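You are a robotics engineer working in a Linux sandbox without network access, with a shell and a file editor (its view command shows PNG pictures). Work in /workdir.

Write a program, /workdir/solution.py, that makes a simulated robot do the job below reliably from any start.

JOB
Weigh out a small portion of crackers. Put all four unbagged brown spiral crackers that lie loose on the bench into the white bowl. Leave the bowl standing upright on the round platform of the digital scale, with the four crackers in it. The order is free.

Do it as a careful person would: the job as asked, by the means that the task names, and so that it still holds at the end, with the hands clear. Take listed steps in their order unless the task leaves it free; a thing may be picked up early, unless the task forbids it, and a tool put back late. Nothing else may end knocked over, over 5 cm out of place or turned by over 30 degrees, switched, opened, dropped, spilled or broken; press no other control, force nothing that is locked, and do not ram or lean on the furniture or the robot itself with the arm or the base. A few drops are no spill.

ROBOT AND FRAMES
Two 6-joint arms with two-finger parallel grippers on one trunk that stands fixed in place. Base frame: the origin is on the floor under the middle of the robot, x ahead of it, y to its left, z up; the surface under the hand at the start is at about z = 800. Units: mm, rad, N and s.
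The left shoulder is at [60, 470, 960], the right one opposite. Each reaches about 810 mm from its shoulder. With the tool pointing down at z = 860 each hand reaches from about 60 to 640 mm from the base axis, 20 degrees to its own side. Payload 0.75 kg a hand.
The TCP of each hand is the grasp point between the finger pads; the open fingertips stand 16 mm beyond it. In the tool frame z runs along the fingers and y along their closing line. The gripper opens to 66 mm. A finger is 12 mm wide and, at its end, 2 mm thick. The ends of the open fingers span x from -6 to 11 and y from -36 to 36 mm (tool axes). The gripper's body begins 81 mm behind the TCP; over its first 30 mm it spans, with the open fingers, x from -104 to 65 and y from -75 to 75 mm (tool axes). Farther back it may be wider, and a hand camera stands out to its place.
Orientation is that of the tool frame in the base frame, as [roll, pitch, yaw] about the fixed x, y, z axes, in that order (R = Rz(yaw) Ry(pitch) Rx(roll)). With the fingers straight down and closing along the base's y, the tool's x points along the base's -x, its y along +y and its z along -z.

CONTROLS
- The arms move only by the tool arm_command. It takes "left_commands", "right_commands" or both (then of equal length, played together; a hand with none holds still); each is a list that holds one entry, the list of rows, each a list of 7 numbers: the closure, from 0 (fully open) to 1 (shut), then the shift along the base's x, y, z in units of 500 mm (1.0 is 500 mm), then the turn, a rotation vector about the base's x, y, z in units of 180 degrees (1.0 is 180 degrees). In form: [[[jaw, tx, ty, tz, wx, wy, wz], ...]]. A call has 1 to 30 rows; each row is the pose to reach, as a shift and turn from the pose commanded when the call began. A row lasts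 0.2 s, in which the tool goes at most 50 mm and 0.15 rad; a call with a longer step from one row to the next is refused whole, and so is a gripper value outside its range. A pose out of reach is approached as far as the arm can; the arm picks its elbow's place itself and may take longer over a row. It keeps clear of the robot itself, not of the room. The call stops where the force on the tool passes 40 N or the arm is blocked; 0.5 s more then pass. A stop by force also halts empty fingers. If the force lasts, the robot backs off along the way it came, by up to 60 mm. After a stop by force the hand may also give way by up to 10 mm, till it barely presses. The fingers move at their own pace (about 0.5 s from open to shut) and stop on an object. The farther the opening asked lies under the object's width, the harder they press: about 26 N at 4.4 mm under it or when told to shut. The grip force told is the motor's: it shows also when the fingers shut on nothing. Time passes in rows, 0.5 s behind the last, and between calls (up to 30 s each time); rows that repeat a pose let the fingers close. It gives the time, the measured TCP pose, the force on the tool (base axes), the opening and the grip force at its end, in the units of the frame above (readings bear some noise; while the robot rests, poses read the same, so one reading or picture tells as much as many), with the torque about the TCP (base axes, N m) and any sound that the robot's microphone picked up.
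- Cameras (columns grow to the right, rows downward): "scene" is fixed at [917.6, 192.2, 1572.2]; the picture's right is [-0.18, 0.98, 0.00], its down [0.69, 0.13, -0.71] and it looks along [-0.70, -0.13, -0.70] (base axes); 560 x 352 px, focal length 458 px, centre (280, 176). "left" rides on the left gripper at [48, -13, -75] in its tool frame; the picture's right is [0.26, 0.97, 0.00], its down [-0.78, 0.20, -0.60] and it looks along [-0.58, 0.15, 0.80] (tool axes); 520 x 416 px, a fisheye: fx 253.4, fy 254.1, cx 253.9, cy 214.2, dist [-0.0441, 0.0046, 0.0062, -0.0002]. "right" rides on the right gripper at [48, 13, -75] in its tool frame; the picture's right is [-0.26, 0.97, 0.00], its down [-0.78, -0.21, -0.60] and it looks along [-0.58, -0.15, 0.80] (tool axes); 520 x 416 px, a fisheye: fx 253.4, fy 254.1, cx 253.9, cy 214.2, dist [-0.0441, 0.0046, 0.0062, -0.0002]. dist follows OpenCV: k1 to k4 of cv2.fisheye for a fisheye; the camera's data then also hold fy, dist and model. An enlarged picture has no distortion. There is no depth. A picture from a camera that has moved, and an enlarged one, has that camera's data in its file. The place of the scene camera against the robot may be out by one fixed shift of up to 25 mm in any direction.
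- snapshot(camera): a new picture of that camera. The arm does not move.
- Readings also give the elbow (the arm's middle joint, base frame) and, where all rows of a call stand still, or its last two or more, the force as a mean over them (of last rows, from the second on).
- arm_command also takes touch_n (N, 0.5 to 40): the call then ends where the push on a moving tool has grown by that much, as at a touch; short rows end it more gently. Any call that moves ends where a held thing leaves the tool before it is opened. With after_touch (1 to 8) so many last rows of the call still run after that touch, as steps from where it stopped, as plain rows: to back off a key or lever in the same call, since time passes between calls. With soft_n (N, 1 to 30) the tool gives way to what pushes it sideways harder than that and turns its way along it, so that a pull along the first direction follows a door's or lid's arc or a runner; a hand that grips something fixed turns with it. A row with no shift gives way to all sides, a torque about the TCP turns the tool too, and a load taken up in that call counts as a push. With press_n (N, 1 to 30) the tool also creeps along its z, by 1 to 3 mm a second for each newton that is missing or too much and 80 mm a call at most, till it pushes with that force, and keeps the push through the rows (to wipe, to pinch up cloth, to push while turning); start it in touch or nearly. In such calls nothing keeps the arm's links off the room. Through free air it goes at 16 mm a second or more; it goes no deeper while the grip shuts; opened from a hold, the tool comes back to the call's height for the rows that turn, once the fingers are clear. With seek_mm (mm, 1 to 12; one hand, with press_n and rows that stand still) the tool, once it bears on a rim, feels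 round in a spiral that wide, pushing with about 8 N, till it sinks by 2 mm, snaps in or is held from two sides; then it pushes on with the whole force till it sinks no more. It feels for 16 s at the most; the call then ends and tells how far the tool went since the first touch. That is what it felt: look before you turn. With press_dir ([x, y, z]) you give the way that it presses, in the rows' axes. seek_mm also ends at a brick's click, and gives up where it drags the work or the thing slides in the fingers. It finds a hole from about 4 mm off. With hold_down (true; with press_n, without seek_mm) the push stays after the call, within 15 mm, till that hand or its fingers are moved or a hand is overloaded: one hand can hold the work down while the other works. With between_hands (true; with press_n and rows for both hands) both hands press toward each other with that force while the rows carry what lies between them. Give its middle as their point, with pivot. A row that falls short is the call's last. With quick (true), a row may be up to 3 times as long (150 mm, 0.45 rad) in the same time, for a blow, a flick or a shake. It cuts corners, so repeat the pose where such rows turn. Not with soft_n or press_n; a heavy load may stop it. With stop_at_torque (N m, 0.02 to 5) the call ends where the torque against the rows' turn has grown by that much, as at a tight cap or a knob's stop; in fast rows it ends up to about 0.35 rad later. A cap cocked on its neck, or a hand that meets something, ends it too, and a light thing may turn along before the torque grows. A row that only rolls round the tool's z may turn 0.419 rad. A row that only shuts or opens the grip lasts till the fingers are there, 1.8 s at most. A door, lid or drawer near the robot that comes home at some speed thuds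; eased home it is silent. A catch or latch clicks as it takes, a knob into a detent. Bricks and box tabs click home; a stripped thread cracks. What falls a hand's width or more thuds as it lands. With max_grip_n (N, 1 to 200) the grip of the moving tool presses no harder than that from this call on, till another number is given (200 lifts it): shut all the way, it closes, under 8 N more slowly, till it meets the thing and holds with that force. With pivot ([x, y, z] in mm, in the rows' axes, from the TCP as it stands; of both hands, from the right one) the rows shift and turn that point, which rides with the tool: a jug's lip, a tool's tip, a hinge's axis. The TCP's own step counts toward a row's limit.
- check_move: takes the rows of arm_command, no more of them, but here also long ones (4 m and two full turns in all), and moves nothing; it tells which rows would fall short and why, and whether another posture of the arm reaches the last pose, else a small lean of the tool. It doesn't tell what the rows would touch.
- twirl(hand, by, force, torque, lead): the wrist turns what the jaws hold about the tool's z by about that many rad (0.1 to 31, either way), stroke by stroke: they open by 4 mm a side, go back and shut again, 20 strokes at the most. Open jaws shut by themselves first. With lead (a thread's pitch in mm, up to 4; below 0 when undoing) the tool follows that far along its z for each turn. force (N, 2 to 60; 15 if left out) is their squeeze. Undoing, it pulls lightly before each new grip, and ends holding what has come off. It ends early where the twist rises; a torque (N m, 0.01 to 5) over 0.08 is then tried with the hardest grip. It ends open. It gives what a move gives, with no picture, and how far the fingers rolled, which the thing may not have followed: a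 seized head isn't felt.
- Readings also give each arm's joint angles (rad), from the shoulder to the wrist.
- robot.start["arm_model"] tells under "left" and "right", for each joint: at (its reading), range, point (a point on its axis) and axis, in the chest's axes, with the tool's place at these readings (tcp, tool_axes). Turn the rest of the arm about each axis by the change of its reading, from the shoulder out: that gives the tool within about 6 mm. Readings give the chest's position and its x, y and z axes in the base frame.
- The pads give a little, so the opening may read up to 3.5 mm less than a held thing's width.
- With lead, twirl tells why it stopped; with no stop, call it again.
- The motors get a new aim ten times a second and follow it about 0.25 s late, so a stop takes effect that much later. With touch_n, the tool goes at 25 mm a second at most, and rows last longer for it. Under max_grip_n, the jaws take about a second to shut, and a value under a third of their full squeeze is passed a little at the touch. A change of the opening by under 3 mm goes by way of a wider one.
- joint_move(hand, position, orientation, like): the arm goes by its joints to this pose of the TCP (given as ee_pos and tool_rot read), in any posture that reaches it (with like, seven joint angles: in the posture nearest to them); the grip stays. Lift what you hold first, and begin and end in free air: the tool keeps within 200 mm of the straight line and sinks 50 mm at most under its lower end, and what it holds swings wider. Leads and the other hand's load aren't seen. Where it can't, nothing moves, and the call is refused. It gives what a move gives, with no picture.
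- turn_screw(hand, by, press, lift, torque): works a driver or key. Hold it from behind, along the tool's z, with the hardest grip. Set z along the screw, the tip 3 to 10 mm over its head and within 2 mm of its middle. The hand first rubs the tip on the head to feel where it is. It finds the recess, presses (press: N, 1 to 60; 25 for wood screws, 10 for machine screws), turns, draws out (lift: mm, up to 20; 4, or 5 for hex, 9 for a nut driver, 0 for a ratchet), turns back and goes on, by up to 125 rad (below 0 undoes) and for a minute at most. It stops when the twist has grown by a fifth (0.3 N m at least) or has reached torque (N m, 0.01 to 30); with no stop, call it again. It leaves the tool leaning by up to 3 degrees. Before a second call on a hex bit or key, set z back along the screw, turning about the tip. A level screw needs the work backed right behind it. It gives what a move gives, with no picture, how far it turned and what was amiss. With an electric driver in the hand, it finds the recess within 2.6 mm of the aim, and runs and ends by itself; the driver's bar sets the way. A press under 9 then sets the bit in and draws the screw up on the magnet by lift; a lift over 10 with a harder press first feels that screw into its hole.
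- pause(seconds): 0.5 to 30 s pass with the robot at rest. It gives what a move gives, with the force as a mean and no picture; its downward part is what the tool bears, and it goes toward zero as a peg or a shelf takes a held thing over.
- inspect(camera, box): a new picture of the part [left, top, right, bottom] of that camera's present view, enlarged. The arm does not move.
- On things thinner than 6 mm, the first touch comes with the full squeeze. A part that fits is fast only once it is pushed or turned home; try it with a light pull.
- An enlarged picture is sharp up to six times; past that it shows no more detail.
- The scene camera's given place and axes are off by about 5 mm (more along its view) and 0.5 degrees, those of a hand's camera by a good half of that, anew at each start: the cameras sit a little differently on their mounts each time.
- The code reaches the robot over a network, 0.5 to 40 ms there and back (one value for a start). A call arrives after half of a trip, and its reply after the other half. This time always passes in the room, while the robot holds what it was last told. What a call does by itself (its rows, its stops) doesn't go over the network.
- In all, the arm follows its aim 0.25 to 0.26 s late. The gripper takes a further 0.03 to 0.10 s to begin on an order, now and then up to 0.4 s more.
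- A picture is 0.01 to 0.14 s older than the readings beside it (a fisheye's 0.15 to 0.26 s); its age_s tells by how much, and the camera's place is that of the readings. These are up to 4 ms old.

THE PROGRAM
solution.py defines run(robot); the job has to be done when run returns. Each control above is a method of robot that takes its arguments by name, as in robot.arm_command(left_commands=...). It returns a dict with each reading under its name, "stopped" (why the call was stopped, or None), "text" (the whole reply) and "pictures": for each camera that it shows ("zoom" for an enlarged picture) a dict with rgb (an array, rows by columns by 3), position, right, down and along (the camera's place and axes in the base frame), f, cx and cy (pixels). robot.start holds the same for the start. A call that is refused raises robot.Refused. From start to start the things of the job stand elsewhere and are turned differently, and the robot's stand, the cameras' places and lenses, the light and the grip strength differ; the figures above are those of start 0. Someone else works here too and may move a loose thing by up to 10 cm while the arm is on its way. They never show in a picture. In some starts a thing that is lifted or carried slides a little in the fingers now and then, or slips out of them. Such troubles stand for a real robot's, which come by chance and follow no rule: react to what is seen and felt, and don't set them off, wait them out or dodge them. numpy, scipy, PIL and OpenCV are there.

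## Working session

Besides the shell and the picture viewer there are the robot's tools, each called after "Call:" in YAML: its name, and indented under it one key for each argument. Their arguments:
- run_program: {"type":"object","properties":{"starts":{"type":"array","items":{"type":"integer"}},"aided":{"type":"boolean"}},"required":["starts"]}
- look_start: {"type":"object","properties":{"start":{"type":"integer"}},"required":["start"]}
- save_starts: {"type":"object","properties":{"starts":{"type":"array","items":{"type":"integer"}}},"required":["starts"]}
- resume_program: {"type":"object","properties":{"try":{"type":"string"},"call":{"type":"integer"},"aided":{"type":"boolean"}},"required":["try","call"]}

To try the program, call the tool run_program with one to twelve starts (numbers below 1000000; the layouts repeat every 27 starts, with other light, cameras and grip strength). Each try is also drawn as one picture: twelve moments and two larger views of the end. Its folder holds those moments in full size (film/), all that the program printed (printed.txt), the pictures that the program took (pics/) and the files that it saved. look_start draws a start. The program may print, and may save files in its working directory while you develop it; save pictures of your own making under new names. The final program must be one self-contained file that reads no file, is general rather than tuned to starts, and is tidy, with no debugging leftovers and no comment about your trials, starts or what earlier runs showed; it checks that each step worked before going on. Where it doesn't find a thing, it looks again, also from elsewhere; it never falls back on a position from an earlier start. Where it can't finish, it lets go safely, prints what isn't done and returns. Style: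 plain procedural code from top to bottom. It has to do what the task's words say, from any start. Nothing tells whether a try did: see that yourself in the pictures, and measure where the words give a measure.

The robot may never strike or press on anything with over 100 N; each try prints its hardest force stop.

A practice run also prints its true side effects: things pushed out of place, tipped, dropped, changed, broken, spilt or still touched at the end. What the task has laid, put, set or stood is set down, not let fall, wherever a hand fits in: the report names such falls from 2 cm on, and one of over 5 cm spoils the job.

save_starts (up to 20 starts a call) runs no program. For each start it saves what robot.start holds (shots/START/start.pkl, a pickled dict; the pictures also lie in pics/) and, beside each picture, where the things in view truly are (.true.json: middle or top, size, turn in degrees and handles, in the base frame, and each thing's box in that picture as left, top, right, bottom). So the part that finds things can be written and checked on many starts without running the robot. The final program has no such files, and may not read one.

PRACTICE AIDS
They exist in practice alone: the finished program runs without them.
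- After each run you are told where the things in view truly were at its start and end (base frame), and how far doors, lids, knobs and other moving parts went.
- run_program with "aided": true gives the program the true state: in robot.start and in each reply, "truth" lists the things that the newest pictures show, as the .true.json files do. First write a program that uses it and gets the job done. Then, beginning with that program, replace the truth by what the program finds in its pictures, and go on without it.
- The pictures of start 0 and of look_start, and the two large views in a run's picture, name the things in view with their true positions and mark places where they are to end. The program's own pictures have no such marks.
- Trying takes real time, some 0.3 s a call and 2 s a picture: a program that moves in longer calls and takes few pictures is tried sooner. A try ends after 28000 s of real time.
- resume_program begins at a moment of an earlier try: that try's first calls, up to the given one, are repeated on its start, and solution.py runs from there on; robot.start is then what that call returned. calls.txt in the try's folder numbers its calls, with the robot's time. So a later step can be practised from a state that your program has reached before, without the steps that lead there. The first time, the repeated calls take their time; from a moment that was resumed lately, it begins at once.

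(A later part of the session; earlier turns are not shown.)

```bash
cd /workdir; cat solution.py | sed -n 1,520p
```

```text
"""Puts the four loose spiral crackers into the white bowl and stands the bowl on the scale.

Lengths are in mm and angles in rad, in the base frame. A pose is [x, y, z, lean_x, lean_y, yaw]:
the tool points down, is turned by yaw about the vertical and is then leant by that rotation vector.
The dict w holds the robot, its latest readings and all that has been seen.
"""
import cv2
import numpy as np
from scipy import ndimage, signal, sparse
from scipy.spatial.transform import Rotation

# The things.
BENCH = 800.0
STOCK_DEPTH = 380.0  # the bagged stock lies farther than this from the bench's near edge
CRACKERS = 4
CRACKER_HEIGHT = 5.0
BOWL_RADIUS, BOWL_HEIGHT, BOWL_FLOOR = 67.5, 57.0, 6.0
BOWL_WALL = ([3, 12, 25, 40, 57], [42, 52, 60, 65, 68])  # heights, outer radii
PINCH_HEIGHT, WALL_SLOPE, RIM_GAP = 35.0, 0.2, 30.0  # how the fingers take the bowl's wall
PLATFORM_RADIUS, PLATFORM_TOP, SCALE_TOP = 58.5, BENCH + 36, BENCH + 29
CENTRED = 18.0  # within this of the platform's middle, the bowl's whole foot is on it
SCALE_KEYS = np.array([[100.0, 19.0], [100.0, 42.0]])  # red, blue; from the platform's middle
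JAR_RADIUS, LID_RADIUS, LID_LEVEL = 88.0, 130.0, BENCH + 172

# The robot.
SIDE = {"left": 1, "right": -1}
OTHER = {"left": "right", "right": "left"}
SHOULDER = {hand: np.array([60.0, 470.0 * side, 960.0]) for hand, side in SIDE.items()}
LINK, WRIST, REACH = 303.0, 200.0, 588.0  # at full stretch the joints' friction reads as a blow
TIP, OPEN = 16.0, 66.0
PAD = 4.5  # the middle of a fingertip, along the tool's x
TIP_CORNER, CORNERS_APART = np.array([8.4, 0, TIP]), 65.5  # the open tips' corners next to the camera
CRACKER_GRIP, BOWL_GRIP, FULL_GRIP = 3, 15, 200  # N
GRASP_LEAN = -0.05  # a cracker's edge is so low that only nearly upright fingers catch it
BESIDE_FINGERS = 1.1  # at this bearing from a hand's yaw its camera sees past the fingers
SLIDING_GAP = 14.0  # both fingertips fit on top of a cracker
DOWN = Rotation.from_euler("xyz", [np.pi, 0, np.pi])
HIGH = BENCH + 265  # at this height the fingers pass over everything
EASY, HARD = 3.0, 12.0  # costs of a step: no better way is looked for below the one, any way above the other
WORK_AREA = ((120, -780), (720, 780))


# ---------------------------------------------------------------- pictures

def camera_axes(pic):
    return np.column_stack([pic["right"], pic["down"], pic["along"]])


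def fisheye_gain(pic, angle):
    return 1 + sum(k * angle ** (2 * i + 2) for i, k in enumerate(pic["dist"]))


def project(pic, points):
    """Pixel indices (column, row) of points."""
    q = (np.asarray(points, float) - pic["position"]) @ camera_axes(pic)
    if pic.get("model") == "fisheye":
        off = np.hypot(q[..., 0], q[..., 1]) + 1e-9
        angle = np.minimum(np.arctan2(off, q[..., 2]), 2.0)
        gain = angle * fisheye_gain(pic, angle) / off
    else:
        gain = 1 / np.maximum(q[..., 2], 1.0)
    focal = np.array([pic["f"], pic.get("fy", pic["f"])])
    return q[..., :2] * gain[..., None] * focal + [pic["cx"] - 0.5, pic["cy"] - 0.5]


def fisheye_rays(pic, pixels):
    xy = (pixels - [pic["cx"] - 0.5, pic["cy"] - 0.5]) / [pic["f"], pic["fy"]]
    off = np.linalg.norm(xy, axis=1) + 1e-9
    angle = off
    for _ in range(6):
        angle = off / fisheye_gain(pic, angle)
    return np.column_stack([xy * (np.sin(angle) / off)[:, None], np.cos(angle)]) @ camera_axes(pic).T


def at_level(eye, points, z):
    """Where the lines of sight from eye through points meet the level z."""
    ray = points - eye
    return eye + ray * ((z - eye[..., 2:]) / ray[..., 2:])


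def disc(radius):
    return cv2.getStructuringElement(cv2.MORPH_ELLIPSE, (2 * int(radius) + 1,) * 2)


def top_view(pic, z, step, area=WORK_AREA):
    """The picture laid on the level z: its colours, where it shows anything, and each cell's place."""
    x, y = (np.arange(low, high, step) for low, high in zip(*area))
    places = np.stack(np.broadcast_arrays(x[:, None], y[None, :], float(z)), -1)
    pixels = project(pic, places).astype(np.float32)
    clear = pic.get("clear", np.ones(pic["rgb"].shape[:2], np.uint8))
    seen = cv2.remap(clear, pixels, None, cv2.INTER_NEAREST) > 0
    eye = pic["position"]
    seen &= np.hypot(x[:, None] - eye[0], y[None, :] - eye[1]) < 3 * (eye[2] - z)
    colours = cv2.remap(pic["rgb"].astype(np.float32), pixels, None, cv2.INTER_LINEAR,
                        borderMode=cv2.BORDER_REPLICATE)
    return colours / bench_white(pic), seen, places


def bench_white(pic):
    """The colour of the pale surfaces that fill the brighter part of a picture."""
    colours = pic["rgb"][::4, ::4].reshape(-1, 3).astype(np.float32)
    light = colours.min(1)
    return np.maximum(np.median(colours[light >= np.percentile(light, 75)], axis=0), 1)


def find_crackers(pic):
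    """Dark, cracker-sized patches with tan stripes on a pale ground, as if they lay on the bench."""
    colours, seen, places = top_view(pic, BENCH + CRACKER_HEIGHT / 2, 1.0)
    colours = cv2.GaussianBlur(colours, (0, 0), 0.6)
    grey = colours[..., 1:].mean(2)
    plain = cv2.morphologyEx(grey, cv2.MORPH_OPEN, disc(3))
    shade = cv2.morphologyEx(plain, cv2.MORPH_CLOSE, disc(4))
    masks = [shade < level for level in (0.45, 0.35, 0.55, 0.28)]
    # At the bench's edge only its tint parts a cracker from the dark floor.
    tint = cv2.GaussianBlur((colours[..., 0] - 1.25 * colours[..., 2]) * masks[0], (0, 0), 3)
    masks.append(cv2.morphologyEx((masks[0] & (tint > 0)).astype(np.uint8), cv2.MORPH_OPEN, disc(8)) > 0)
    candidates = [patch for mask in masks for patch in patches(ndimage.binary_fill_holes(mask & seen))]
    found = []
    for halved, box, patch in sorted(candidates, key=lambda candidate: candidate[0]):
        area, core = patch.sum(), ndimage.distance_transform_edt(patch) > 4
        beyond = ndimage.distance_transform_edt(~patch)
        if core.sum() < 0.45 * area or not seen[box][beyond < 2].all():
            continue
        red, green, blue = colours[box][core].mean(0)
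        brown = red > 1.15 * blue and max(0.6 * red, 0.95 * blue) < green < 0.96 * red
        one_hue = np.std(np.diff(colours[box][core], axis=1), axis=0).max() < 0.07
        striped = (grey[box] - plain[box])[core].mean() > 0.012
        ground = np.percentile(colours[box][(beyond > 3) & (beyond < 8)].min(1), 40)
        stands_out = ground > max(0.42, 2.2 * np.median(plain[box][core]))
        points = places[box][patch]
        new = all(np.linalg.norm(points.mean(0) - other["middle"]) > 22 for other in found)
        if brown and one_hue and striped and stands_out and new:
            found.append({"middle": points.mean(0), "points": points, "whole": 1300 < area < 2350 and not halved})
    return found


def patches(mask):
    """Patches shaped like a cracker, or halves of such as two would make: whether halved, box and patch."""
    _, labels, stats, _ = cv2.connectedComponentsWithStats(mask.astype(np.uint8))
    found = []
    for label, (left, top, columns, rows, area) in enumerate(stats):
        if not 700 < area < 4800 or min(left, top, mask.shape[1] - left - columns, mask.shape[0] - top - rows) < 8:
            continue
        box = np.s_[top - 8:top + rows + 8, left - 8:left + columns + 8]
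        patch = labels[box] == label
        offsets = np.moveaxis(np.indices(patch.shape), 0, 2) - np.argwhere(patch).mean(0)
        spread, axes = np.linalg.eigh(np.cov(offsets[patch].T))
        width, length = 4 * np.sqrt(np.abs(spread))
        if 22 < width < 66 and length < 74 and area < 2800:
            found.append((False, box, patch))
        elif 22 < width < 66 and length < 135 and area > 2500:
            found += [(True, box, patch & (side * offsets @ axes[:, 1] > 0)) for side in (1, -1)]
    return found


def find_ring(pic, radius, z, near=None, within=0.0, avoid=None):
    """The best level circle with a white inside: the share of it that shows as an edge, and its middle."""
    step = 2.0
    area = WORK_AREA if near is None else (near[:2] - within - radius - 8, near[:2] + within + radius + 8)
    colours, seen, places = top_view(pic, z, step, area)
    smooth = np.log(cv2.GaussianBlur(colours, (0, 0), 0.6) + 0.05)
    light = smooth.mean(2)
    tint = 3 * cv2.GaussianBlur(smooth[..., 1] - smooth[..., 2], (0, 0), 0.8)
    slopes = [gx + 1j * gy for gx, gy in (np.gradient(light), np.gradient(tint))]
    edges = seen * sum(g * g for g in slopes) / (sum(abs(g) ** 2 for g in slopes) + 0.012 ** 2)
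    red, green, blue = np.moveaxis(colours, 2, 0)
    white = seen & (blue > 0.45) & (colours.min(2) > 0.72 * colours.max(2)) & (red > 0.96 * blue)
    span = np.arange(-int(radius / step) - 3, int(radius / step) + 4) * step
    offset = span[:, None] + 1j * span[None, :]
    ring = np.exp(-0.5 * ((abs(offset) - radius) / 1.3) ** 2)
    band = (abs(offset) < radius - 3) & (abs(offset) > radius - 14)
    score = sum(signal.fftconvolve(abs(edges) * np.exp(1j * k * np.angle(edges)),
                                   ring * np.exp(-2j * k * np.angle(offset)), "same").real
                for k in (1, 3)) / (2 * ring.sum())
    score /= np.maximum(signal.fftconvolve(seen, ring / ring.sum(), "same"), 0.7)
    score[signal.fftconvolve(white - 0.7 * seen, band, "same") <= 0] = 0
    if near is not None:
        score[np.linalg.norm(places[..., :2] - near[:2], axis=2) > within] = 0
    if avoid is not None:
        score[np.linalg.norm(places[..., :2] - avoid[:2], axis=2) < 90] = 0
    row, column = np.unravel_index(score.argmax(), score.shape)
    peak = np.s_[max(row - 1, 0):row + 2, max(column - 1, 0):column + 2]
    weights = np.maximum(score[peak] - 0.7 * score.max(), 1e-9)
    return score.max(), np.average(places[peak].reshape(-1, 3), axis=0, weights=weights.ravel())


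def find_red_key(pic, platform):
    """How red the reddest key-sized spot round the platform is, and the way to the scale's panel."""
    colours, seen, places = top_view(pic, SCALE_TOP, 2.0, (platform[:2] - 130, platform[:2] + 130))
    offset = places[..., :2] - platform[:2]
    around = abs(np.linalg.norm(offset, axis=2) - np.linalg.norm(SCALE_KEYS[0])) < 9
    red = cv2.blur((colours[..., 0] - colours[..., 1]) * seen, (7, 7)) * around
    x, y = offset[np.unravel_index(red.argmax(), red.shape)]
    return red.max(), np.arctan2(y, x) - np.arctan2(SCALE_KEYS[0, 1], SCALE_KEYS[0, 0])


def find_jar(pics):
    """The middle of the wide yellow lid on the tall jar, by the votes of all pictures, or None."""
    step, votes = 5.0, 0
    for pic in pics:
        colours, seen, places = top_view(pic, LID_LEVEL, step)
        red, green, blue = np.moveaxis(colours, 2, 0)
        yellow = (blue < 0.6 * green) & (red > 0.8 * green) & (green > 0.75 * red)
        votes = votes + (seen & (colours.max(2) > 0.35)) * np.where(yellow, 1.0, -1.0)
    lid = disc(LID_RADIUS / step)
    score = signal.fftconvolve(votes, lid / lid.sum(), "same")
    return places[score > 0.97 * score.max()].mean(0) if score.max() > 0.15 else None


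def find_bench_edge(pics):
    """The x at which the wooden rim along the bench's near edge begins, or None."""
    wood = shown = 0
    for pic in pics:
        colours, seen, places = top_view(pic, BENCH, 3.0, ((100, -400), (420, 400)))
        red, green, blue = np.moveaxis(colours, 2, 0)
        wood = wood + (seen & (red > 0.35) & (red > 1.08 * green) & (green > 1.12 * blue)).sum(1)
        shown = shown + seen.sum(1)
    share = ndimage.uniform_filter1d(wood / (shown + 50), 7)
    return places[share.argmax(), 0, 0] - 12 if share.max() > 0.15 else None

# ---------------------------------------------------------------- poses

def wrap(angle):
    return (angle + np.pi) % (2 * np.pi) - np.pi


def direction(angle):
    return np.stack([np.cos(angle), np.sin(angle), np.zeros_like(angle)], -1)


def apart(a, b):
    """Distance as seen from above."""
    return np.linalg.norm(a[..., :2] - b[..., :2], axis=-1)


def bearing(hand, point):
    return np.arctan2(point[..., 1] - SHOULDER[hand][1], point[..., 0] - SHOULDER[hand][0])


def rotation(pose):
    return (Rotation.from_rotvec(pose[..., 3:] * [1, 1, 0])
            * Rotation.from_rotvec(pose[..., 3:] * [0, 0, 1]) * DOWN)


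def as_pose(hand, position, turn):
    axis = np.cross([0, 0, -1], turn.apply([0, 0, 1]))
    sine = np.clip(np.linalg.norm(axis), 1e-9, 1)
    lean = axis * np.arcsin(sine) / sine
    yaw = (Rotation.from_rotvec(-lean) * turn * DOWN.inv()).as_rotvec()[2]
    ahead = bearing(hand, position)
    return np.r_[position, lean[:2], ahead + wrap(yaw - ahead)]


def shifted(pose, shift):
    pose = pose.copy()
    pose[..., :3] += shift
    return pose


def backed(pose, distance):
    """The pose drawn back along the fingers."""
    return shifted(pose, rotation(pose).apply([0, 0, -distance]))


def swung(hand, pose, angle):
    """The pose after the shoulder alone has raised the arm by this angle."""
    turn = Rotation.from_rotvec(angle * direction(bearing(hand, backed(pose, WRIST)) - np.pi / 2))
    return as_pose(hand, SHOULDER[hand] + turn.apply(pose[:3] - SHOULDER[hand]), turn * rotation(pose))


def tip_poses(points, yaws, leans, towards):
    """Poses with the fingertips at the points, the fingers leaning so far towards these bearings."""
    poses = np.zeros((len(yaws), 6))
    poses[:, :3] = points
    poses[:, 3:] = np.column_stack([leans * np.sin(towards), -leans * np.cos(towards), yaws])
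    return backed(poses, TIP)


def standing_poses(points, yaws, leans):
    """Poses in which both fingertips stand on the points' level, with the points midway between them."""
    lift = PAD * np.sin(leans) + 6 * abs(np.sin(leans))
    return tip_poses(points + PAD * direction(yaws) + np.outer(lift, [0, 0, 1]), yaws, leans, yaws)


def combinations(*values):
    return [grid.ravel() for grid in np.meshgrid(*values)]


# ---------------------------------------------------------------- where the hands truly are
# The readings are off by some degrees and millimetres. Each hand picture has an unknown error (turn
# about the TCP, shift); the errors are fitted so that the pictures agree with each other and with the
# bench, under the belief that similar postures have similar errors.

def read_pose(w, hand):
    turn = Rotation.from_euler("xyz", w["read"][hand + "_tool_rot"])
    return as_pose(hand, np.array(w["read"][hand + "_ee_pos"], float), turn)


def posture(w, hand):
    """The joint angles, and how errors of the joints, of the whole hand and of its camera move the view."""
    model, angles = w["robot"].start["arm_model"][hand], np.array(w["read"][hand + "_joint angles"])
    turn, origin, points, axes = np.eye(3), np.array(w["read"]["chest position"], float), [], []
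    for axis, point, change in zip(np.array(model["axis"]), np.array(model["point"]), angles - model["at"]):
        if axis.any():
            points.append(origin + turn @ point)
            axes.append(turn @ axis)
            joint = Rotation.from_rotvec(axis * change).as_matrix()
            origin, turn = origin + turn @ (point - joint @ point), turn @ joint
    pose = read_pose(w, hand)
    joints = np.hstack([axes, np.cross(axes, pose[:3] - points)]).T
    effects = np.hstack([joints, np.eye(6), np.kron(np.eye(2), rotation(pose).as_matrix())])
    return {"side": SIDE[hand], "angles": angles, "effects": effects, "tcp": pose[:3], "order": w["looks"]}


def error_covariance(first, second, with_mount=True):
    def pair(key):
        return np.array([p[key] for p in first])[:, None] - np.array([p[key] for p in second])[None]

    def variances(joints, turn, shift, mount_turn=0.0, mount_shift=0.0):
        rest = np.repeat([np.radians(turn), shift, np.radians(mount_turn), mount_shift], 3)
        return np.r_[np.radians(joints), rest] ** 2

    unlike = (pair("angles") ** 2).sum(2, keepdims=True)
    fixed = variances([1.5, 0.7, 1.0, 3.0, 2.5, 1.5], 0.8, 1.5, 0.3 * with_mount, 0.7 * with_mount)
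    slow = variances([0.2, 0.2, 0.2, 0.6, 0.6, 0.4], 0.7, 1.0) * np.exp(-unlike / 2)
    play = variances([0.1, 0.07, 0.07, 0.3, 0.2, 0.2], 0.3, 0.5) * np.exp(-unlike / 0.2)
    total = (fixed + slow + play * 0.7 ** abs(pair("order"))[..., None]) * (pair("side") == 0)[..., None]
    blocks = np.einsum("aik,abk,bjk->aibj", [p["effects"] for p in first], total,
                       [p["effects"] for p in second], optimize=True)
    return blocks.reshape(6 * len(first), 6 * len(second))


def pose_error(w, hand, with_mount):
    if not w["views"]:
        return np.zeros(6)
    return error_covariance([posture(w, hand)], w["views"], with_mount) @ w["weights"]


def true_pose(w, hand):
    pose, error = read_pose(w, hand), pose_error(w, hand, False)
    return as_pose(hand, pose[:3] + error[3:], Rotation.from_rotvec(error[:3]) * rotation(pose))


def camera_shift(pose, pic):
    """How far a hand camera sits from its given place, by where it shows the open fingertips, or None."""
    x, y = np.meshgrid(np.arange(-8, 20, 0.2), np.arange(22, 46, 0.2), indexing="ij")
    axes = rotation(pose).as_matrix()
    light = (pic["rgb"] / bench_white(pic)).max(2).astype(np.float32)
    corners = []
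    for side in (1, -1):
        places = np.stack([x, side * y, np.full_like(x, TIP)], -1)
        pixels = project(pic, pose[:3] + places @ axes.T).astype(np.float32)
        along, across = np.gradient(cv2.GaussianBlur(cv2.remap(light, pixels, None, cv2.INTER_LINEAR), (0, 0), 2))
        score = (ndimage.uniform_filter1d(along, 15, axis=1, origin=-7).clip(0)
                 * ndimage.uniform_filter1d(-across, 41, axis=0, origin=20).clip(0))
        corners.append(places.reshape(-1, 3)[score.argmax()])
    eye, span = (pic["position"] - pose[:3]) @ axes, corners[0] - corners[1]
    if abs(span[0]) > 2:
        return None
    return TIP_CORNER - (np.mean(corners, axis=0) - eye) * CORNERS_APART / span[1] - eye


def on_its_mount(w, hand, pic):
    """A hand picture with its camera where the pictures so far put it against the fingers."""
    pose, shifts = read_pose(w, hand), w["camera_shifts"][hand]
    shift = camera_shift(pose, pic) if w["read"][hand + "_finger_gap"] > OPEN - 0.3 else None
    if shift is not None:
        shifts.append(shift)
    return dict(pic, position=pic["position"] + rotation(pose).apply(np.median(shifts or [np.zeros(3)], axis=0)))


def corrected(pic, error):
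    """The picture with its camera moved from where it was read by this error."""
    read, turn = pic["as_read"], Rotation.from_rotvec(error[:3]).as_matrix()
    return dict(pic, position=pic["tcp"] + error[3:] + turn @ (read["position"] - pic["tcp"]),
                **{name: turn @ read[name] for name in ("right", "down", "along")})


def clear_matches(codes, others):
    """The pairs of features that are each other's best match by far."""
    forth, back = ({(best.queryIdx, best.trainIdx) for best, second in cv2.BFMatcher().knnMatch(a, b, k=2)
                    if best.distance < 0.75 * second.distance} for a, b in ((codes, others), (others, codes)))
    return sorted((i, j) for i, j in forth if (j, i) in back)


def add_view(w, hand, pic):
    """Links a picture to earlier ones by shared features and by the crackers on the bench."""
    mask = cv2.erode(pic["clear"], disc(4))
    keys, codes = cv2.SIFT_create(600, contrastThreshold=0.02, edgeThreshold=5).detectAndCompute(
        cv2.cvtColor(pic["rgb"], cv2.COLOR_RGB2GRAY), mask)
    if len(keys) < 10:
        return
    error = pose_error(w, hand, True)
    guess = corrected(pic, error)
    marks = [c["middle"] for c in loose_crackers(w, guess) if c["whole"] and c["middle"][2] < BENCH + 5]
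    to_read = camera_axes(pic) @ camera_axes(guess).T
    view = dict(posture(w, hand), eye=pic["position"], along=pic["along"], codes=codes,
                rays=fisheye_rays(pic, np.array([key.pt for key in keys]) - 0.25),
                marks=[(mark, to_read @ (mark - guess["position"])) for mark in marks])
    views, new = w["views"], len(w["views"])
    unlike = [np.linalg.norm(v["eye"] - view["eye"]) + 150 * np.linalg.norm(v["along"] - view["along"])
              for v in views]
    for old in np.argsort(unlike)[:8]:
        if np.linalg.norm(views[old]["eye"] - view["eye"]) > 20:
            w["features"] += [[old, new, *views[old]["rays"][i], *view["rays"][j]]
                              for i, j in clear_matches(views[old]["codes"], codes)]
        w["marks"] += [[old, new, *old_ray, *ray] for old_mark, old_ray in views[old]["marks"]
                       for mark, ray in view["marks"] if apart(old_mark, mark) < 30]
    pic["view"] = new
    w["errors"] = np.vstack([w["errors"], error])
    views.append(view)
    fit_errors(w)


def feature_misfit(eyes, rays):
    """By how many pixels two lines of sight miss each other."""
    normals = [np.cross(eyes[1] - eyes[0], ray) for ray in rays]
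    size = np.sqrt(sum((n ** 2).sum(1, keepdims=True) for n in normals)) + 1e-9
    return 250 * (normals[0] * rays[1]).sum(1, keepdims=True) / size


def mark_misfit(eyes, rays):
    """How far apart two lines of sight to one cracker meet the bench, against what is to be expected."""
    hits = [at_level(eye, eye + ray, BENCH + CRACKER_HEIGHT / 2) for eye, ray in zip(eyes, rays)]
    slant = sum(np.linalg.norm(ray, axis=1, keepdims=True) / abs(ray[:, 2:]) for ray in rays)
    return (hits[0] - hits[1])[:, :2] / (0.7 * slant)


def fit_errors(w):
    views, errors = w["views"], w["errors"]
    tcps, eyes = (np.array([view[key] for view in views]) for key in ("tcp", "eye"))
    unit = np.array([0.004] * 3 + [1.0] * 3)
    belief = np.linalg.inv(error_covariance(views, views) + np.diag(np.tile((0.15 * unit) ** 2, len(views))))
    prior = belief.copy()
    for first in np.unique([view["side"] for view in views], return_index=True)[1]:
        prior[6 * first + 3:6 * first + 6, 6 * first + 3:6 * first + 6] += np.eye(3) / 4.5 ** 2

    def misfits(misfit, links, nudge):
        ends = [links[:, k].astype(int) for k in (0, 1)]
        moved = [errors + nudge[:6], errors + nudge[6:]]
        turns = [Rotation.from_rotvec(error[:, :3]) for error in moved]
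        return misfit([(tcps + moved[k][:, 3:] + turns[k].apply(eyes - tcps))[ends[k]] for k in (0, 1)],
                      [np.einsum("nij,nj->ni", turns[k].as_matrix()[ends[k]], links[:, 2 + 3 * k:5 + 3 * k])
                       for k in (0, 1)])

    kinds = [(misfit, np.array(w[key])) for misfit, key in ((feature_misfit, "features"), (mark_misfit, "marks"))
             if w[key]]
    for tolerance in (10, 5, 2.5, 1.5, 1.2, 1.2):
        matrix, vector = prior.copy(), prior @ errors.ravel()
        for misfit, links in kinds:
            miss = misfits(misfit, links, np.zeros(12))
            slopes = np.stack([(misfits(misfit, links, nudge) - miss) / nudge.sum()
                               for nudge in np.diag(np.tile(0.01 * unit, 2))], -1)
            trust = 1.2 / tolerance / (1 + (miss ** 2).sum(1, keepdims=True) / (2 * tolerance ** 2))
            columns = (6 * links[:, :2, None].astype(int) + np.arange(6)).reshape(-1, 1, 12)
            system = sparse.csr_matrix(((slopes * trust[..., None]).ravel(),
                                        np.broadcast_to(columns, slopes.shape).ravel(),
                                        12 * np.arange(miss.size + 1)), shape=(miss.size, errors.size))
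            matrix += (system.T @ system).toarray()
            vector += system.T @ (miss * trust).ravel()
        errors -= np.linalg.solve(matrix, vector).reshape(-1, 6)
    w["weights"] = belief @ errors.ravel()


# ---------------------------------------------------------------- room and reach

def finger_points(gap, side):
    """Points on the edges of one finger, in the tool frame."""
    return np.array([[x, side * (gap / 2 + out), z] for z in np.linspace(TIP, -81, 13)
                     for grown in [min((TIP - z) / 58, 1)]
                     for x in (-3 - 14 * grown, PAD, 11 + 15 * grown) for out in (0, 3 + 22 * grown)])


def wrist_and_elbow(hand, poses):
    wrist = backed(poses, WRIST)[:, :3]
    span = wrist - SHOULDER[hand]
    length = np.linalg.norm(span, axis=1)
    rise = np.arcsin(span[:, 2] / length) + np.arccos(np.minimum(length / (2 * LINK), 1))
    upper = direction(bearing(hand, wrist)) * np.cos(rise)[:, None] + np.outer(np.sin(rise), [0, 0, 1])
    return wrist, SHOULDER[hand] + LINK * upper


def reachable(hand, poses):
    wrist, elbow = wrist_and_elbow(hand, poses)
    straight = ((wrist - elbow) * (poses[:, :3] - wrist)).sum(1) / (LINK * WRIST)
    return ((np.linalg.norm(wrist - SHOULDER[hand], axis=1) < REACH) & (apart(wrist, SHOULDER[hand]) > 165)
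            & (straight < 0.9) & (abs(poses[:, 5] - bearing(hand, wrist)) < 2.3))


def raised(hand, pose, z):
    """The pose lifted to z, and drawn in as far as the arm's length asks."""
    pose = shifted(pose, [0, 0, max(z - pose[2], 0)])
    wrist = backed(pose, WRIST)[:3]
    limit = np.sqrt(REACH ** 2 - (wrist[2] - SHOULDER[hand][2]) ** 2)
    return shifted(pose, -direction(bearing(hand, wrist)) * max(apart(wrist, SHOULDER[hand]) - limit, 0))


def outside(*excesses):
    """Signed distance to a shape, from how far a point lies beyond each of its bounds."""
    excess = np.stack(np.broadcast_arrays(*excesses))
    return np.linalg.norm(np.maximum(excess, 0), axis=0) + np.minimum(excess.max(0), 0)


def on_scale(w, points):
    """Points in the scale's own axes: from the platform's middle towards the panel, and across."""
    return (points - w["platform"]) @ direction(w["panel"] + np.array([0, np.pi / 2])).T


def beside_scale(w, points):
    local = on_scale(w, points)
    return outside(abs(local[..., 0] - 30) - 85, abs(local[..., 1]) - 52) - 10


def room(w, hand, poses, gap, bowl="solid", crackers=()):
    """For each pose, the least distance from hand and forearm to the things, less a margin for each."""
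    body = ([[x, y, -93, 16] for x in (-17, 17) for y in np.linspace(-62, 62, 7)]
            + [[-77, 0, -112, 36], [48, -13 * SIDE[hand], -82, 17]] + [[0, 0, z, 42] for z in (-135, -165, -200)])
    fingers = np.vstack([finger_points(gap, side) for side in (1, -1)])
    local = np.vstack([fingers, np.array(body)[:, :3]])
    wrist, elbow = wrist_and_elbow(hand, poses)
```

```bash
cd /workdir; sed -n 520,900p solution.py
```

```text
    wrist, elbow = wrist_and_elbow(hand, poses)
    forearm = wrist[:, None] + np.linspace(0.15, 1, 6)[:, None] * (elbow - wrist)[:, None]
    points = np.einsum("nij,kj->nki", rotation(poses).as_matrix(), local) + poses[:, None, :3]
    points = np.concatenate([points, forearm], 1)
    radii = np.r_[np.zeros(len(fingers)), np.array(body)[:, 3], np.full(6, 40)]
    z = points[..., 2]
    gaps = [np.full(z.shape, 200.0)]
    if w["jar"] is not None:
        out = apart(points, w["jar"])
        gaps += [outside(out - LID_RADIUS, abs(z - LID_LEVEL - 5) - 20) - 18,
                 outside(out - JAR_RADIUS, z - LID_LEVEL) - 8]
    if w["platform"] is not None:
        gaps += [outside(beside_scale(w, points) - 2, z - SCALE_TOP),
                 outside(apart(points, w["platform"]) - PLATFORM_RADIUS - 2, z - PLATFORM_TOP)]
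        gaps += [outside(apart(on_scale(w, points), key) - 16, z - SCALE_TOP - 12) for key in SCALE_KEYS]
    if w["bowl"] is not None and bowl != "held":
        out = apart(points, w["bowl"]) - np.interp(z - w["bowl"][2], *BOWL_WALL)
        gaps.append(outside(out if bowl == "solid" else abs(out + 1.5) - 1.5, z - w["bowl"][2] - BOWL_HEIGHT) - 4)
    gaps += [outside(apart(points, middle) - 27, z - middle[2] - 15) for middle in crackers]
    return (np.min(gaps, axis=0) - radii).min(1)


def pose_costs(w, hand, poses, backs, gap, **things):
    """How cramped each pose and the way to it along the fingers is; infinite where it can't be done."""
    usable = np.all([reachable(hand, backed(poses, back)) for back in backs], axis=0)
    costs = np.full(len(poses), np.inf)
    if usable.any():
        least = np.min([room(w, hand, backed(poses[usable], back), gap, **things) for back in backs], axis=0)
        costs[usable] = np.where(least > -3, (np.maximum(12 - least, 0) / 4) ** 2, np.inf)
    return costs + 0.3 * (poses[:, 5] - bearing(hand, poses)) ** 2


# ---------------------------------------------------------------- moving

def send(w, hand, poses, **options):
    """Plays poses as rows. Raises RuntimeError if the call is stopped."""
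    w["active"], start = hand, w["aim"][hand]
    rows = np.column_stack([np.full(len(poses), 1 - w["gap"][hand] / OPEN), (poses[:, :3] - start[:3]) / 500,
                            (rotation(poses) * rotation(start).inv()).as_rotvec() / np.pi])
    w["read"] = w["robot"].arm_command(**{hand + "_commands": [rows.tolist()]}, **options)
    if w["read"]["stopped"]:
        w["aim"][hand] = read_pose(w, hand)
        raise RuntimeError(w["read"]["stopped"])
    w["aim"][hand] = poses[-1]


def drive(w, hand, changes, stride):
    """Changes the commanded pose, by way of one change or several, easing in and out, by about stride mm a row."""
    changes = np.vstack([np.zeros(6), changes])
    lengths = np.cumsum([0] + [max(np.linalg.norm(step[:3]) / stride, (np.linalg.norm(step[3:5]) + abs(step[5])) / 0.1)
                               for step in np.diff(changes, axis=0)])
    count = int(np.ceil(max(lengths[-1], 1)))
    share = np.arange(1, count + 1) / count
    share = np.r_[share - 0.4 * np.sin(2 * np.pi * share) / (2 * np.pi), 1]
    poses = w["aim"][hand] + np.column_stack([np.interp(share * lengths[-1], lengths, part) for part in changes.T])
    for first in range(0, len(poses), 20):
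        send(w, hand, poses[first:first + 20])


def move(w, hand, goal, stride=32.0):
    """Goes to a pose, to within the joints' lag."""
    drive(w, hand, goal + read_pose(w, hand) - true_pose(w, hand) - w["aim"][hand], stride)


def home_in(w, hand, goal, stride=12.0):
    """Goes by what is still missing, which takes the lag out once the joints keep their direction."""
    drive(w, hand, goal - true_pose(w, hand), stride)


def rise(w, hand, z, stride):
    """Lifts the hand till it truly is at this height."""
    goal = raised(hand, true_pose(w, hand), z)
    for _ in range(4):
        if true_pose(w, hand)[2] < z - 4:
            home_in(w, hand, goal, stride)


def travel(w, hand, goal, stride=32.0):
    """Goes to a pose by the lowest route that has room."""
    here = true_pose(w, hand)
    routes = [[goal]]
    for z in np.linspace(max(here[2], goal[2]), max(here[2], goal[2], HIGH), 4):
        up, over = raised(hand, here, z), raised(hand, goal, z)
        middle = (up[:3] + over[:3]) / 2
        turning = [raised(hand, np.r_[middle, end[3:]], z) for end in (up, over)]
        routes += [[up, over, goal], [up, *turning, over, goal]]
    gap = w["read"][hand + "_finger_gap"]
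    enough = min(room(w, hand, np.array([here, goal]), gap).min() - 1, 15)
    least = [room(w, hand, np.vstack([np.linspace(a, b, 20) for a, b in zip([here] + route, route)]), gap).min()
             for route in routes]
    for pose in routes[np.argmax(np.minimum(least, enough))]:
        if not np.allclose(pose, here, rtol=0, atol=[3, 3, 3, 0.02, 0.02, 0.02]):
            move(w, hand, pose, stride)
            here = pose


def settle(w, hand, pose, **options):
    """Commands a pose close by and rests there; returns the upward force read on the hand."""
    send(w, hand, np.tile(pose, (3, 1)), **options)
    return w["read"].get(hand + "_mean force", w["read"][hand + "_wrist_force"])[2]


def set_gap(w, hand, gap, grip=FULL_GRIP):
    w["gap"][hand] = min(gap, OPEN)
    settle(w, hand, w["aim"][hand], max_grip_n=grip)
    return w["read"][hand + "_finger_gap"]


def touch_down(w, hand, goal):
    """Sinks on to a pose till the hand stops following; returns the pose at which it is borne."""
    for height in (15, 8):
        home_in(w, hand, shifted(goal, [0, 0, height]), 5.0)
    lags, frictions = [read_pose(w, hand)[2] - w["aim"][hand][2]], []
    while true_pose(w, hand)[2] > goal[2] - 14 and len(lags) < 45:
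        force = settle(w, hand, shifted(w["aim"][hand], [0, 0, -1.5]))
        lags.append(read_pose(w, hand)[2] - w["aim"][hand][2])
        friction = max(np.median(frictions), 5.5) if frictions else 8.5
        if lags[-1] - min(lags[-4:]) > 1.2 and force > friction + 3.5:
            return true_pose(w, hand)
        if lags[-1] - lags[-2] < 0.4:
            frictions.append(force)
    raise RuntimeError("the hand met nothing on its way down")


def ease_off(w, hand, wanted):
    """Lets the shoulder take the arm's weight back till the force reads as wanted, without lifting the hand."""
    level, force = read_pose(w, hand)[2], settle(w, hand, w["aim"][hand])
    for _ in range(6):
        if force > wanted + 1.5 and read_pose(w, hand)[2] < level + 0.4:
            force = settle(w, hand, swung(hand, w["aim"][hand], min(0.0016 * (force - wanted), 0.02)))


def park(w, hand):
    rest = np.array([250, 420 * SIDE[hand], HIGH + 15, 0, 0, -0.2 * SIDE[hand]])
    if np.linalg.norm((true_pose(w, hand) - rest)[:3]) > 40:
        travel(w, hand, rest)


# ---------------------------------------------------------------- looking

def clear_of_fingers(w, hand, pic):
    """The part of a hand picture that shows the room."""
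    clear = np.zeros(pic["rgb"].shape[:2], np.uint8)
    cv2.circle(clear, (int(pic["cx"]), int(pic["cy"])), int(pic["f"]), 1, -1)
    pose = read_pose(w, hand)
    rail = np.array([[x, y, -81] for x in (-30, 25) for y in np.linspace(-75, 75, 9)])
    for part in [finger_points(w["read"][hand + "_finger_gap"], side) for side in (1, -1)] + [rail]:
        outline = project(pic, pose[:3] + rotation(pose).apply(part))
        cv2.fillConvexPoly(clear, cv2.convexHull(outline.astype(np.int32)), 0)
    return cv2.erode(clear, disc(3))


def loose_crackers(w, pic):
    """The crackers in a picture that aren't in the bowl, each at the height of what it lies on."""
    eye, loose = pic["position"], []
    for cracker in find_crackers(pic):
        middle, ground = cracker["middle"], BENCH
        if w["edge"] is not None and middle[0] > w["edge"] + STOCK_DEPTH:
            continue
        if w["bowl"] is not None:
            if apart(at_level(eye, middle, w["bowl"][2] + BOWL_HEIGHT), w["bowl"]) < BOWL_RADIUS:
                continue
        if w["platform"] is not None:
            if apart(at_level(eye, middle, PLATFORM_TOP), w["platform"]) < PLATFORM_RADIUS:
                ground = PLATFORM_TOP
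            elif beside_scale(w, at_level(eye, middle, SCALE_TOP)) < 0:
                ground = SCALE_TOP
        points = at_level(eye, cracker["points"], ground + CRACKER_HEIGHT / 2)
        loose.append(dict(cracker, points=points, middle=points.mean(0)))
    return loose


def locate_bowl(w, pic, within=135.0):
    """Updates the middle of the bowl's foot, on the bench or on the platform; says whether it was seen."""
    score, rim = find_ring(pic, BOWL_RADIUS, BENCH + BOWL_HEIGHT, w["bowl"], within)
    if w["platform"] is not None and (w["bowl"] is None or beside_scale(w, w["bowl"]) < 25):
        high_score, high_rim = find_ring(pic, BOWL_RADIUS, PLATFORM_TOP + BOWL_HEIGHT, w["platform"], 60)
        if high_score > (score if beside_scale(w, rim) > 25 else min(score, 0.45)):
            score, rim = high_score, high_rim
    seen = score > (0.45 if w["bowl"] is None or apart(rim, w["bowl"]) < 20 else 0.53)
    if seen:
        w["bowl"] = rim - [0, 0, BOWL_HEIGHT]
    return seen


def confirm_bowl(w, pic):
    """Whether a close view of part of the rim shows the bowl about where it was; refines its place."""
    level = w["bowl"][2] + BOWL_HEIGHT
    score, rim = find_ring(pic, BOWL_RADIUS, level, w["bowl"], 20)
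    if score > 0.3:
        w["bowl"] = rim - [0, 0, BOWL_HEIGHT]
    # So close, a small error in the hand's height changes the rim's size in the picture.
    return any(find_ring(pic, BOWL_RADIUS, level + error, w["bowl"], 20)[0] > 0.25 for error in (0, -6, 6))


def locate_scale(w, pic):
    """Updates the platform's middle and the way to the panel, if it has moved or this view is as close as any."""
    bowl = None if w["bowl"] is None else at_level(pic["position"], w["bowl"] + [0, 0, 40], PLATFORM_TOP)
    score, platform = find_ring(pic, PLATFORM_RADIUS, PLATFORM_TOP, w["platform"], 135.0, bowl)
    red, panel = find_red_key(pic, platform)
    distance = np.linalg.norm(platform - pic["position"])
    if score > 0.5 and red > 0.12 and (w["platform"] is None or apart(platform, w["platform"]) > 25
                                       or distance < 1.15 * w["scale_seen_from"]):
        w.update(platform=platform, panel=panel, scale_seen_from=distance)


def look(w, hand):
    """A new hand picture with the camera's true place."""
    pic = on_its_mount(w, hand, w["robot"].snapshot(camera=hand)["pictures"][hand])
    pic = dict(pic, as_read=pic, tcp=read_pose(w, hand)[:3], clear=clear_of_fingers(w, hand, pic))
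    if w["gap"][hand] > 0:
        w["looks"] += 1
        add_view(w, hand, pic)
    return corrected(pic, pose_error(w, hand, True))


def scene(w):
    pic = w["robot"].snapshot(camera="scene")["pictures"]["scene"]
    return dict(pic, position=pic["position"] + w["scene_shift"])


def align_scene(w, pic):
    """Shifts the scene camera so that it shows the crackers where the hands' cameras did."""
    shifts = [close["middle"] - far["middle"] for far in loose_crackers(w, pic)
              for close in [nearest_cracker(w["loose"], far["middle"], 45)] if close is not None]
    if len(shifts) > 2:
        w["scene_shift"] = w["scene_shift"] + np.median(shifts, axis=0)


def watch_bowl(w):
    """Follows the bowl with the scene camera if it has been moved; says whether it was seen."""
    from_afar = dict(w)
    seen = locate_bowl(from_afar, scene(w))
    if apart(from_afar["bowl"], w["bowl"]) > 20:
        w["bowl"] = from_afar["bowl"]
    return seen


def note_things(w, pic):
    """Brings the places of the bowl, the scale and the loose crackers up to date from a view from above."""
    locate_bowl(w, pic)
    locate_scale(w, pic)
    fresh = loose_crackers(w, pic)
    w["loose"] = fresh + [old for old in w["loose"] if nearest_cracker(fresh, old["middle"], 45) is None
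                          and not shows_bare(w, pic, old["middle"])]
    return fresh


def nearest_cracker(crackers, place, within):
    close = [cracker for cracker in crackers if apart(cracker["middle"], place) < within]
    return min(close, key=lambda cracker: apart(cracker["middle"], place), default=None)


def shows_bare(w, pic, place):
    """Whether the picture shows that no cracker lies at this place."""
    colours, seen, _ = top_view(pic, place[2], 3.0, (place[:2] - 24, place[:2] + 24))
    hidden = w["bowl"] is not None and apart(
        at_level(pic["position"], place, w["bowl"][2] + BOWL_HEIGHT), w["bowl"]) < BOWL_RADIUS + 20
    return seen.all() and not hidden and np.mean(colours[..., 1] < 0.45) < 0.1


def look_at(w, hand, point, distance):
    """Points the fingers at a place from that far and takes a picture; after a setback, from another side."""
    ahead = bearing(hand, point)
    yaws, leans, towards = combinations(ahead + np.arange(-1.5, 1.6, 0.5), np.arange(0, 0.95, 0.1),
                                        ahead + np.arange(-3, 4) * np.pi / 3)
    poses = backed(tip_poses(point, yaws, leans, towards), distance)
    costs = pose_costs(w, hand, poses, [0, 20], OPEN + 20) + 8 * leans ** 2
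    costs += (yaws - ahead - (0, 1, -1)[w["setbacks"] % 3]) ** 2
    if not np.isfinite(costs.min()):
        raise RuntimeError(f"the {hand} hand can't get a view of {np.round(point)}")
    park(w, OTHER[hand])
    travel(w, hand, poses[costs.argmin()])
    return look(w, hand)


def tour(w, wide):
    """Pictures of the bench that each hand takes from several high places; the hands end parked."""
    stations = [(260, 170, 0.0), (400, 190, -0.5), (390, 370, 0.0)]
    if wide:
        stations += [(330, 590, 0.5), (480, 400, -1.2), (330, 100, -1.8), (200, 60, -0.6)]
    pics = []
    for hand in SIDE:
        rise(w, hand, HIGH - 5, 32.0)
        for x, y, yaw in stations:
            travel(w, hand, np.array([x, y * SIDE[hand], HIGH, 0, 0, yaw * SIDE[hand]]))
            pics.append(look(w, hand))
        park(w, hand)
        pics.append(look(w, hand))
    return [corrected(pic, w["errors"][pic["view"]]) if "view" in pic else pic for pic in pics]


def survey(w, wide):
    """Looks over the bench afresh with the scene camera, then with the hands' cameras."""
    if wide:
        for hand in SIDE:
            park(w, hand)
    overview = scene(w)
    w.update(loose=[], bowl=None)
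    note_things(w, overview)
    pics = [overview] + tour(w, wide)
    w.update(loose=[], jar=find_jar(pics), edge=find_bench_edge(pics))
    for pic in pics:
        note_things(w, pic)
    align_scene(w, overview)


# ---------------------------------------------------------------- the crackers

def holds_on(cracker, yaws):
    """At each yaw, the point between the fingers from which the cracker is least apt to slide out of them,
    its width there, and how apt that is."""
    corners = cracker["points"][cv2.convexHull(cracker["points"][:, :2].astype(np.float32), returnPoints=False)[:, 0]]
    outline = np.vstack(np.linspace(corners, np.roll(corners, 1, axis=0), 10)) - cracker["middle"]
    offsets = np.arange(-16.0, 17.0, 2.0)[:, None]
    along, across = ((outline @ direction(angles).T)[:, None] for angles in (yaws, yaws + np.pi / 2))
    touched = np.where(abs(along - offsets) < 6, across, 0)
    widths, middles = np.ptp(touched, axis=0), (touched.max(0) + touched.min(0)) / 2
    taper = widths - ndimage.minimum_filter(widths, (11, 7), mode="nearest")
    risks = taper + (offsets / 6) ** 2 + widths.max(0) / 2.5
    best = (risks.argmin(0), np.arange(len(yaws)))
    points = direction(yaws) * offsets[best[0]] + direction(yaws + np.pi / 2) * middles[best][:, None]
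    return cracker["middle"] + points, widths[best], risks[best] - risks.min()


def other_crackers(w, cracker):
    return [other["middle"] for other in w["loose"] if 30 < apart(other["middle"], cracker["middle"]) < 220]


def plan_grasp(w, hand, cracker, shift=0.0):
    """The cheapest way to take a cracker by two edges, once it is shifted by so much: cost, pose and opening."""
    place = cracker["middle"] + shift
    turns = bearing(hand, place) + np.arange(-2.5, 2.55, 0.1)
    points, widths, risks = holds_on(cracker, turns)
    holds, leans = combinations(np.flatnonzero((risks < 5) & (widths < OPEN - 10)),
                                GRASP_LEAN + np.array([-0.05, 0, 0.05, 0.1]))
    if not len(holds):
        return np.inf, None, OPEN
    poses = standing_poses(points[holds] + shift - [0, 0, CRACKER_HEIGHT / 2], turns[holds], leans)
    costs = pose_costs(w, hand, poses, [1, 40, 80], OPEN - 8, crackers=other_crackers(w, cracker))
    costs += risks[holds] + ((leans - GRASP_LEAN) / 0.06) ** 2
    for missed in w["missed"]:
        costs += (apart(missed, place) < 25) * (1.2 + (abs(turns[holds] - missed[5]) < 0.15))
    if w["edge"] is not None:
        costs += max(w["edge"] + 70 - place[0], 0) / 5
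    return costs.min(), poses[costs.argmin()], widths[holds[costs.argmin()]] + 10


def free_spot(w, places, radius, crackers):
    """Whether a round thing would be on the bench and clear of the scale, the jar and these crackers."""
    free = beside_scale(w, places) > radius
    for middle, size in [(w["jar"], JAR_RADIUS)] + [(middle, 30) for middle in crackers]:
        if middle is not None:
            free &= apart(places, middle) > radius + size
    return free & (places[..., 0] - radius > (w["edge"] or w["platform"][0] - 200))


def plan_slide(w, hand, cracker):
    """The cheapest way to slide a cracker under the fingertips to a better place: cost with the grasp that
    follows, pose and shift."""
    middle, others = cracker["middle"], other_crackers(w, cracker)
    ahead = bearing(hand, middle)
    yaws, leans = combinations(ahead + np.arange(-1.5, 1.6, 0.5), np.arange(-0.45, 0.65, 0.15))
    poses = standing_poses(middle + [0, 0, CRACKER_HEIGHT / 2], yaws, leans)
    first = pose_costs(w, hand, poses, [1, 40, 80], SLIDING_GAP) + 6 * leans ** 2
    poses, first = poses[first.argsort()[:12]], np.sort(first)[:12]
    best = (np.inf, None, None)
    for way, length in zip(*combinations(ahead + np.arange(8) * np.pi / 4, [35, 60, 90, 130])):
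        shift = length * direction(way)
        track = middle + np.linspace(0.3, 1, 6)[:, None] * shift
        effort = 2.3 + length / 30
        if (effort + first[0] < best[0] and free_spot(w, track, 28, others).all()
                and apart(track, w["bowl"]).min() > BOWL_RADIUS + 5):
            costs = first + pose_costs(w, hand, shifted(poses, shift), [1, 80], SLIDING_GAP)
            cost = effort + costs.min() + plan_grasp(w, hand, cracker, shift)[0]
            if cost < best[0]:
                best = (cost, poses[costs.argmin()], shift)
    return best


def plan_release(w, hand, start, gap):
```

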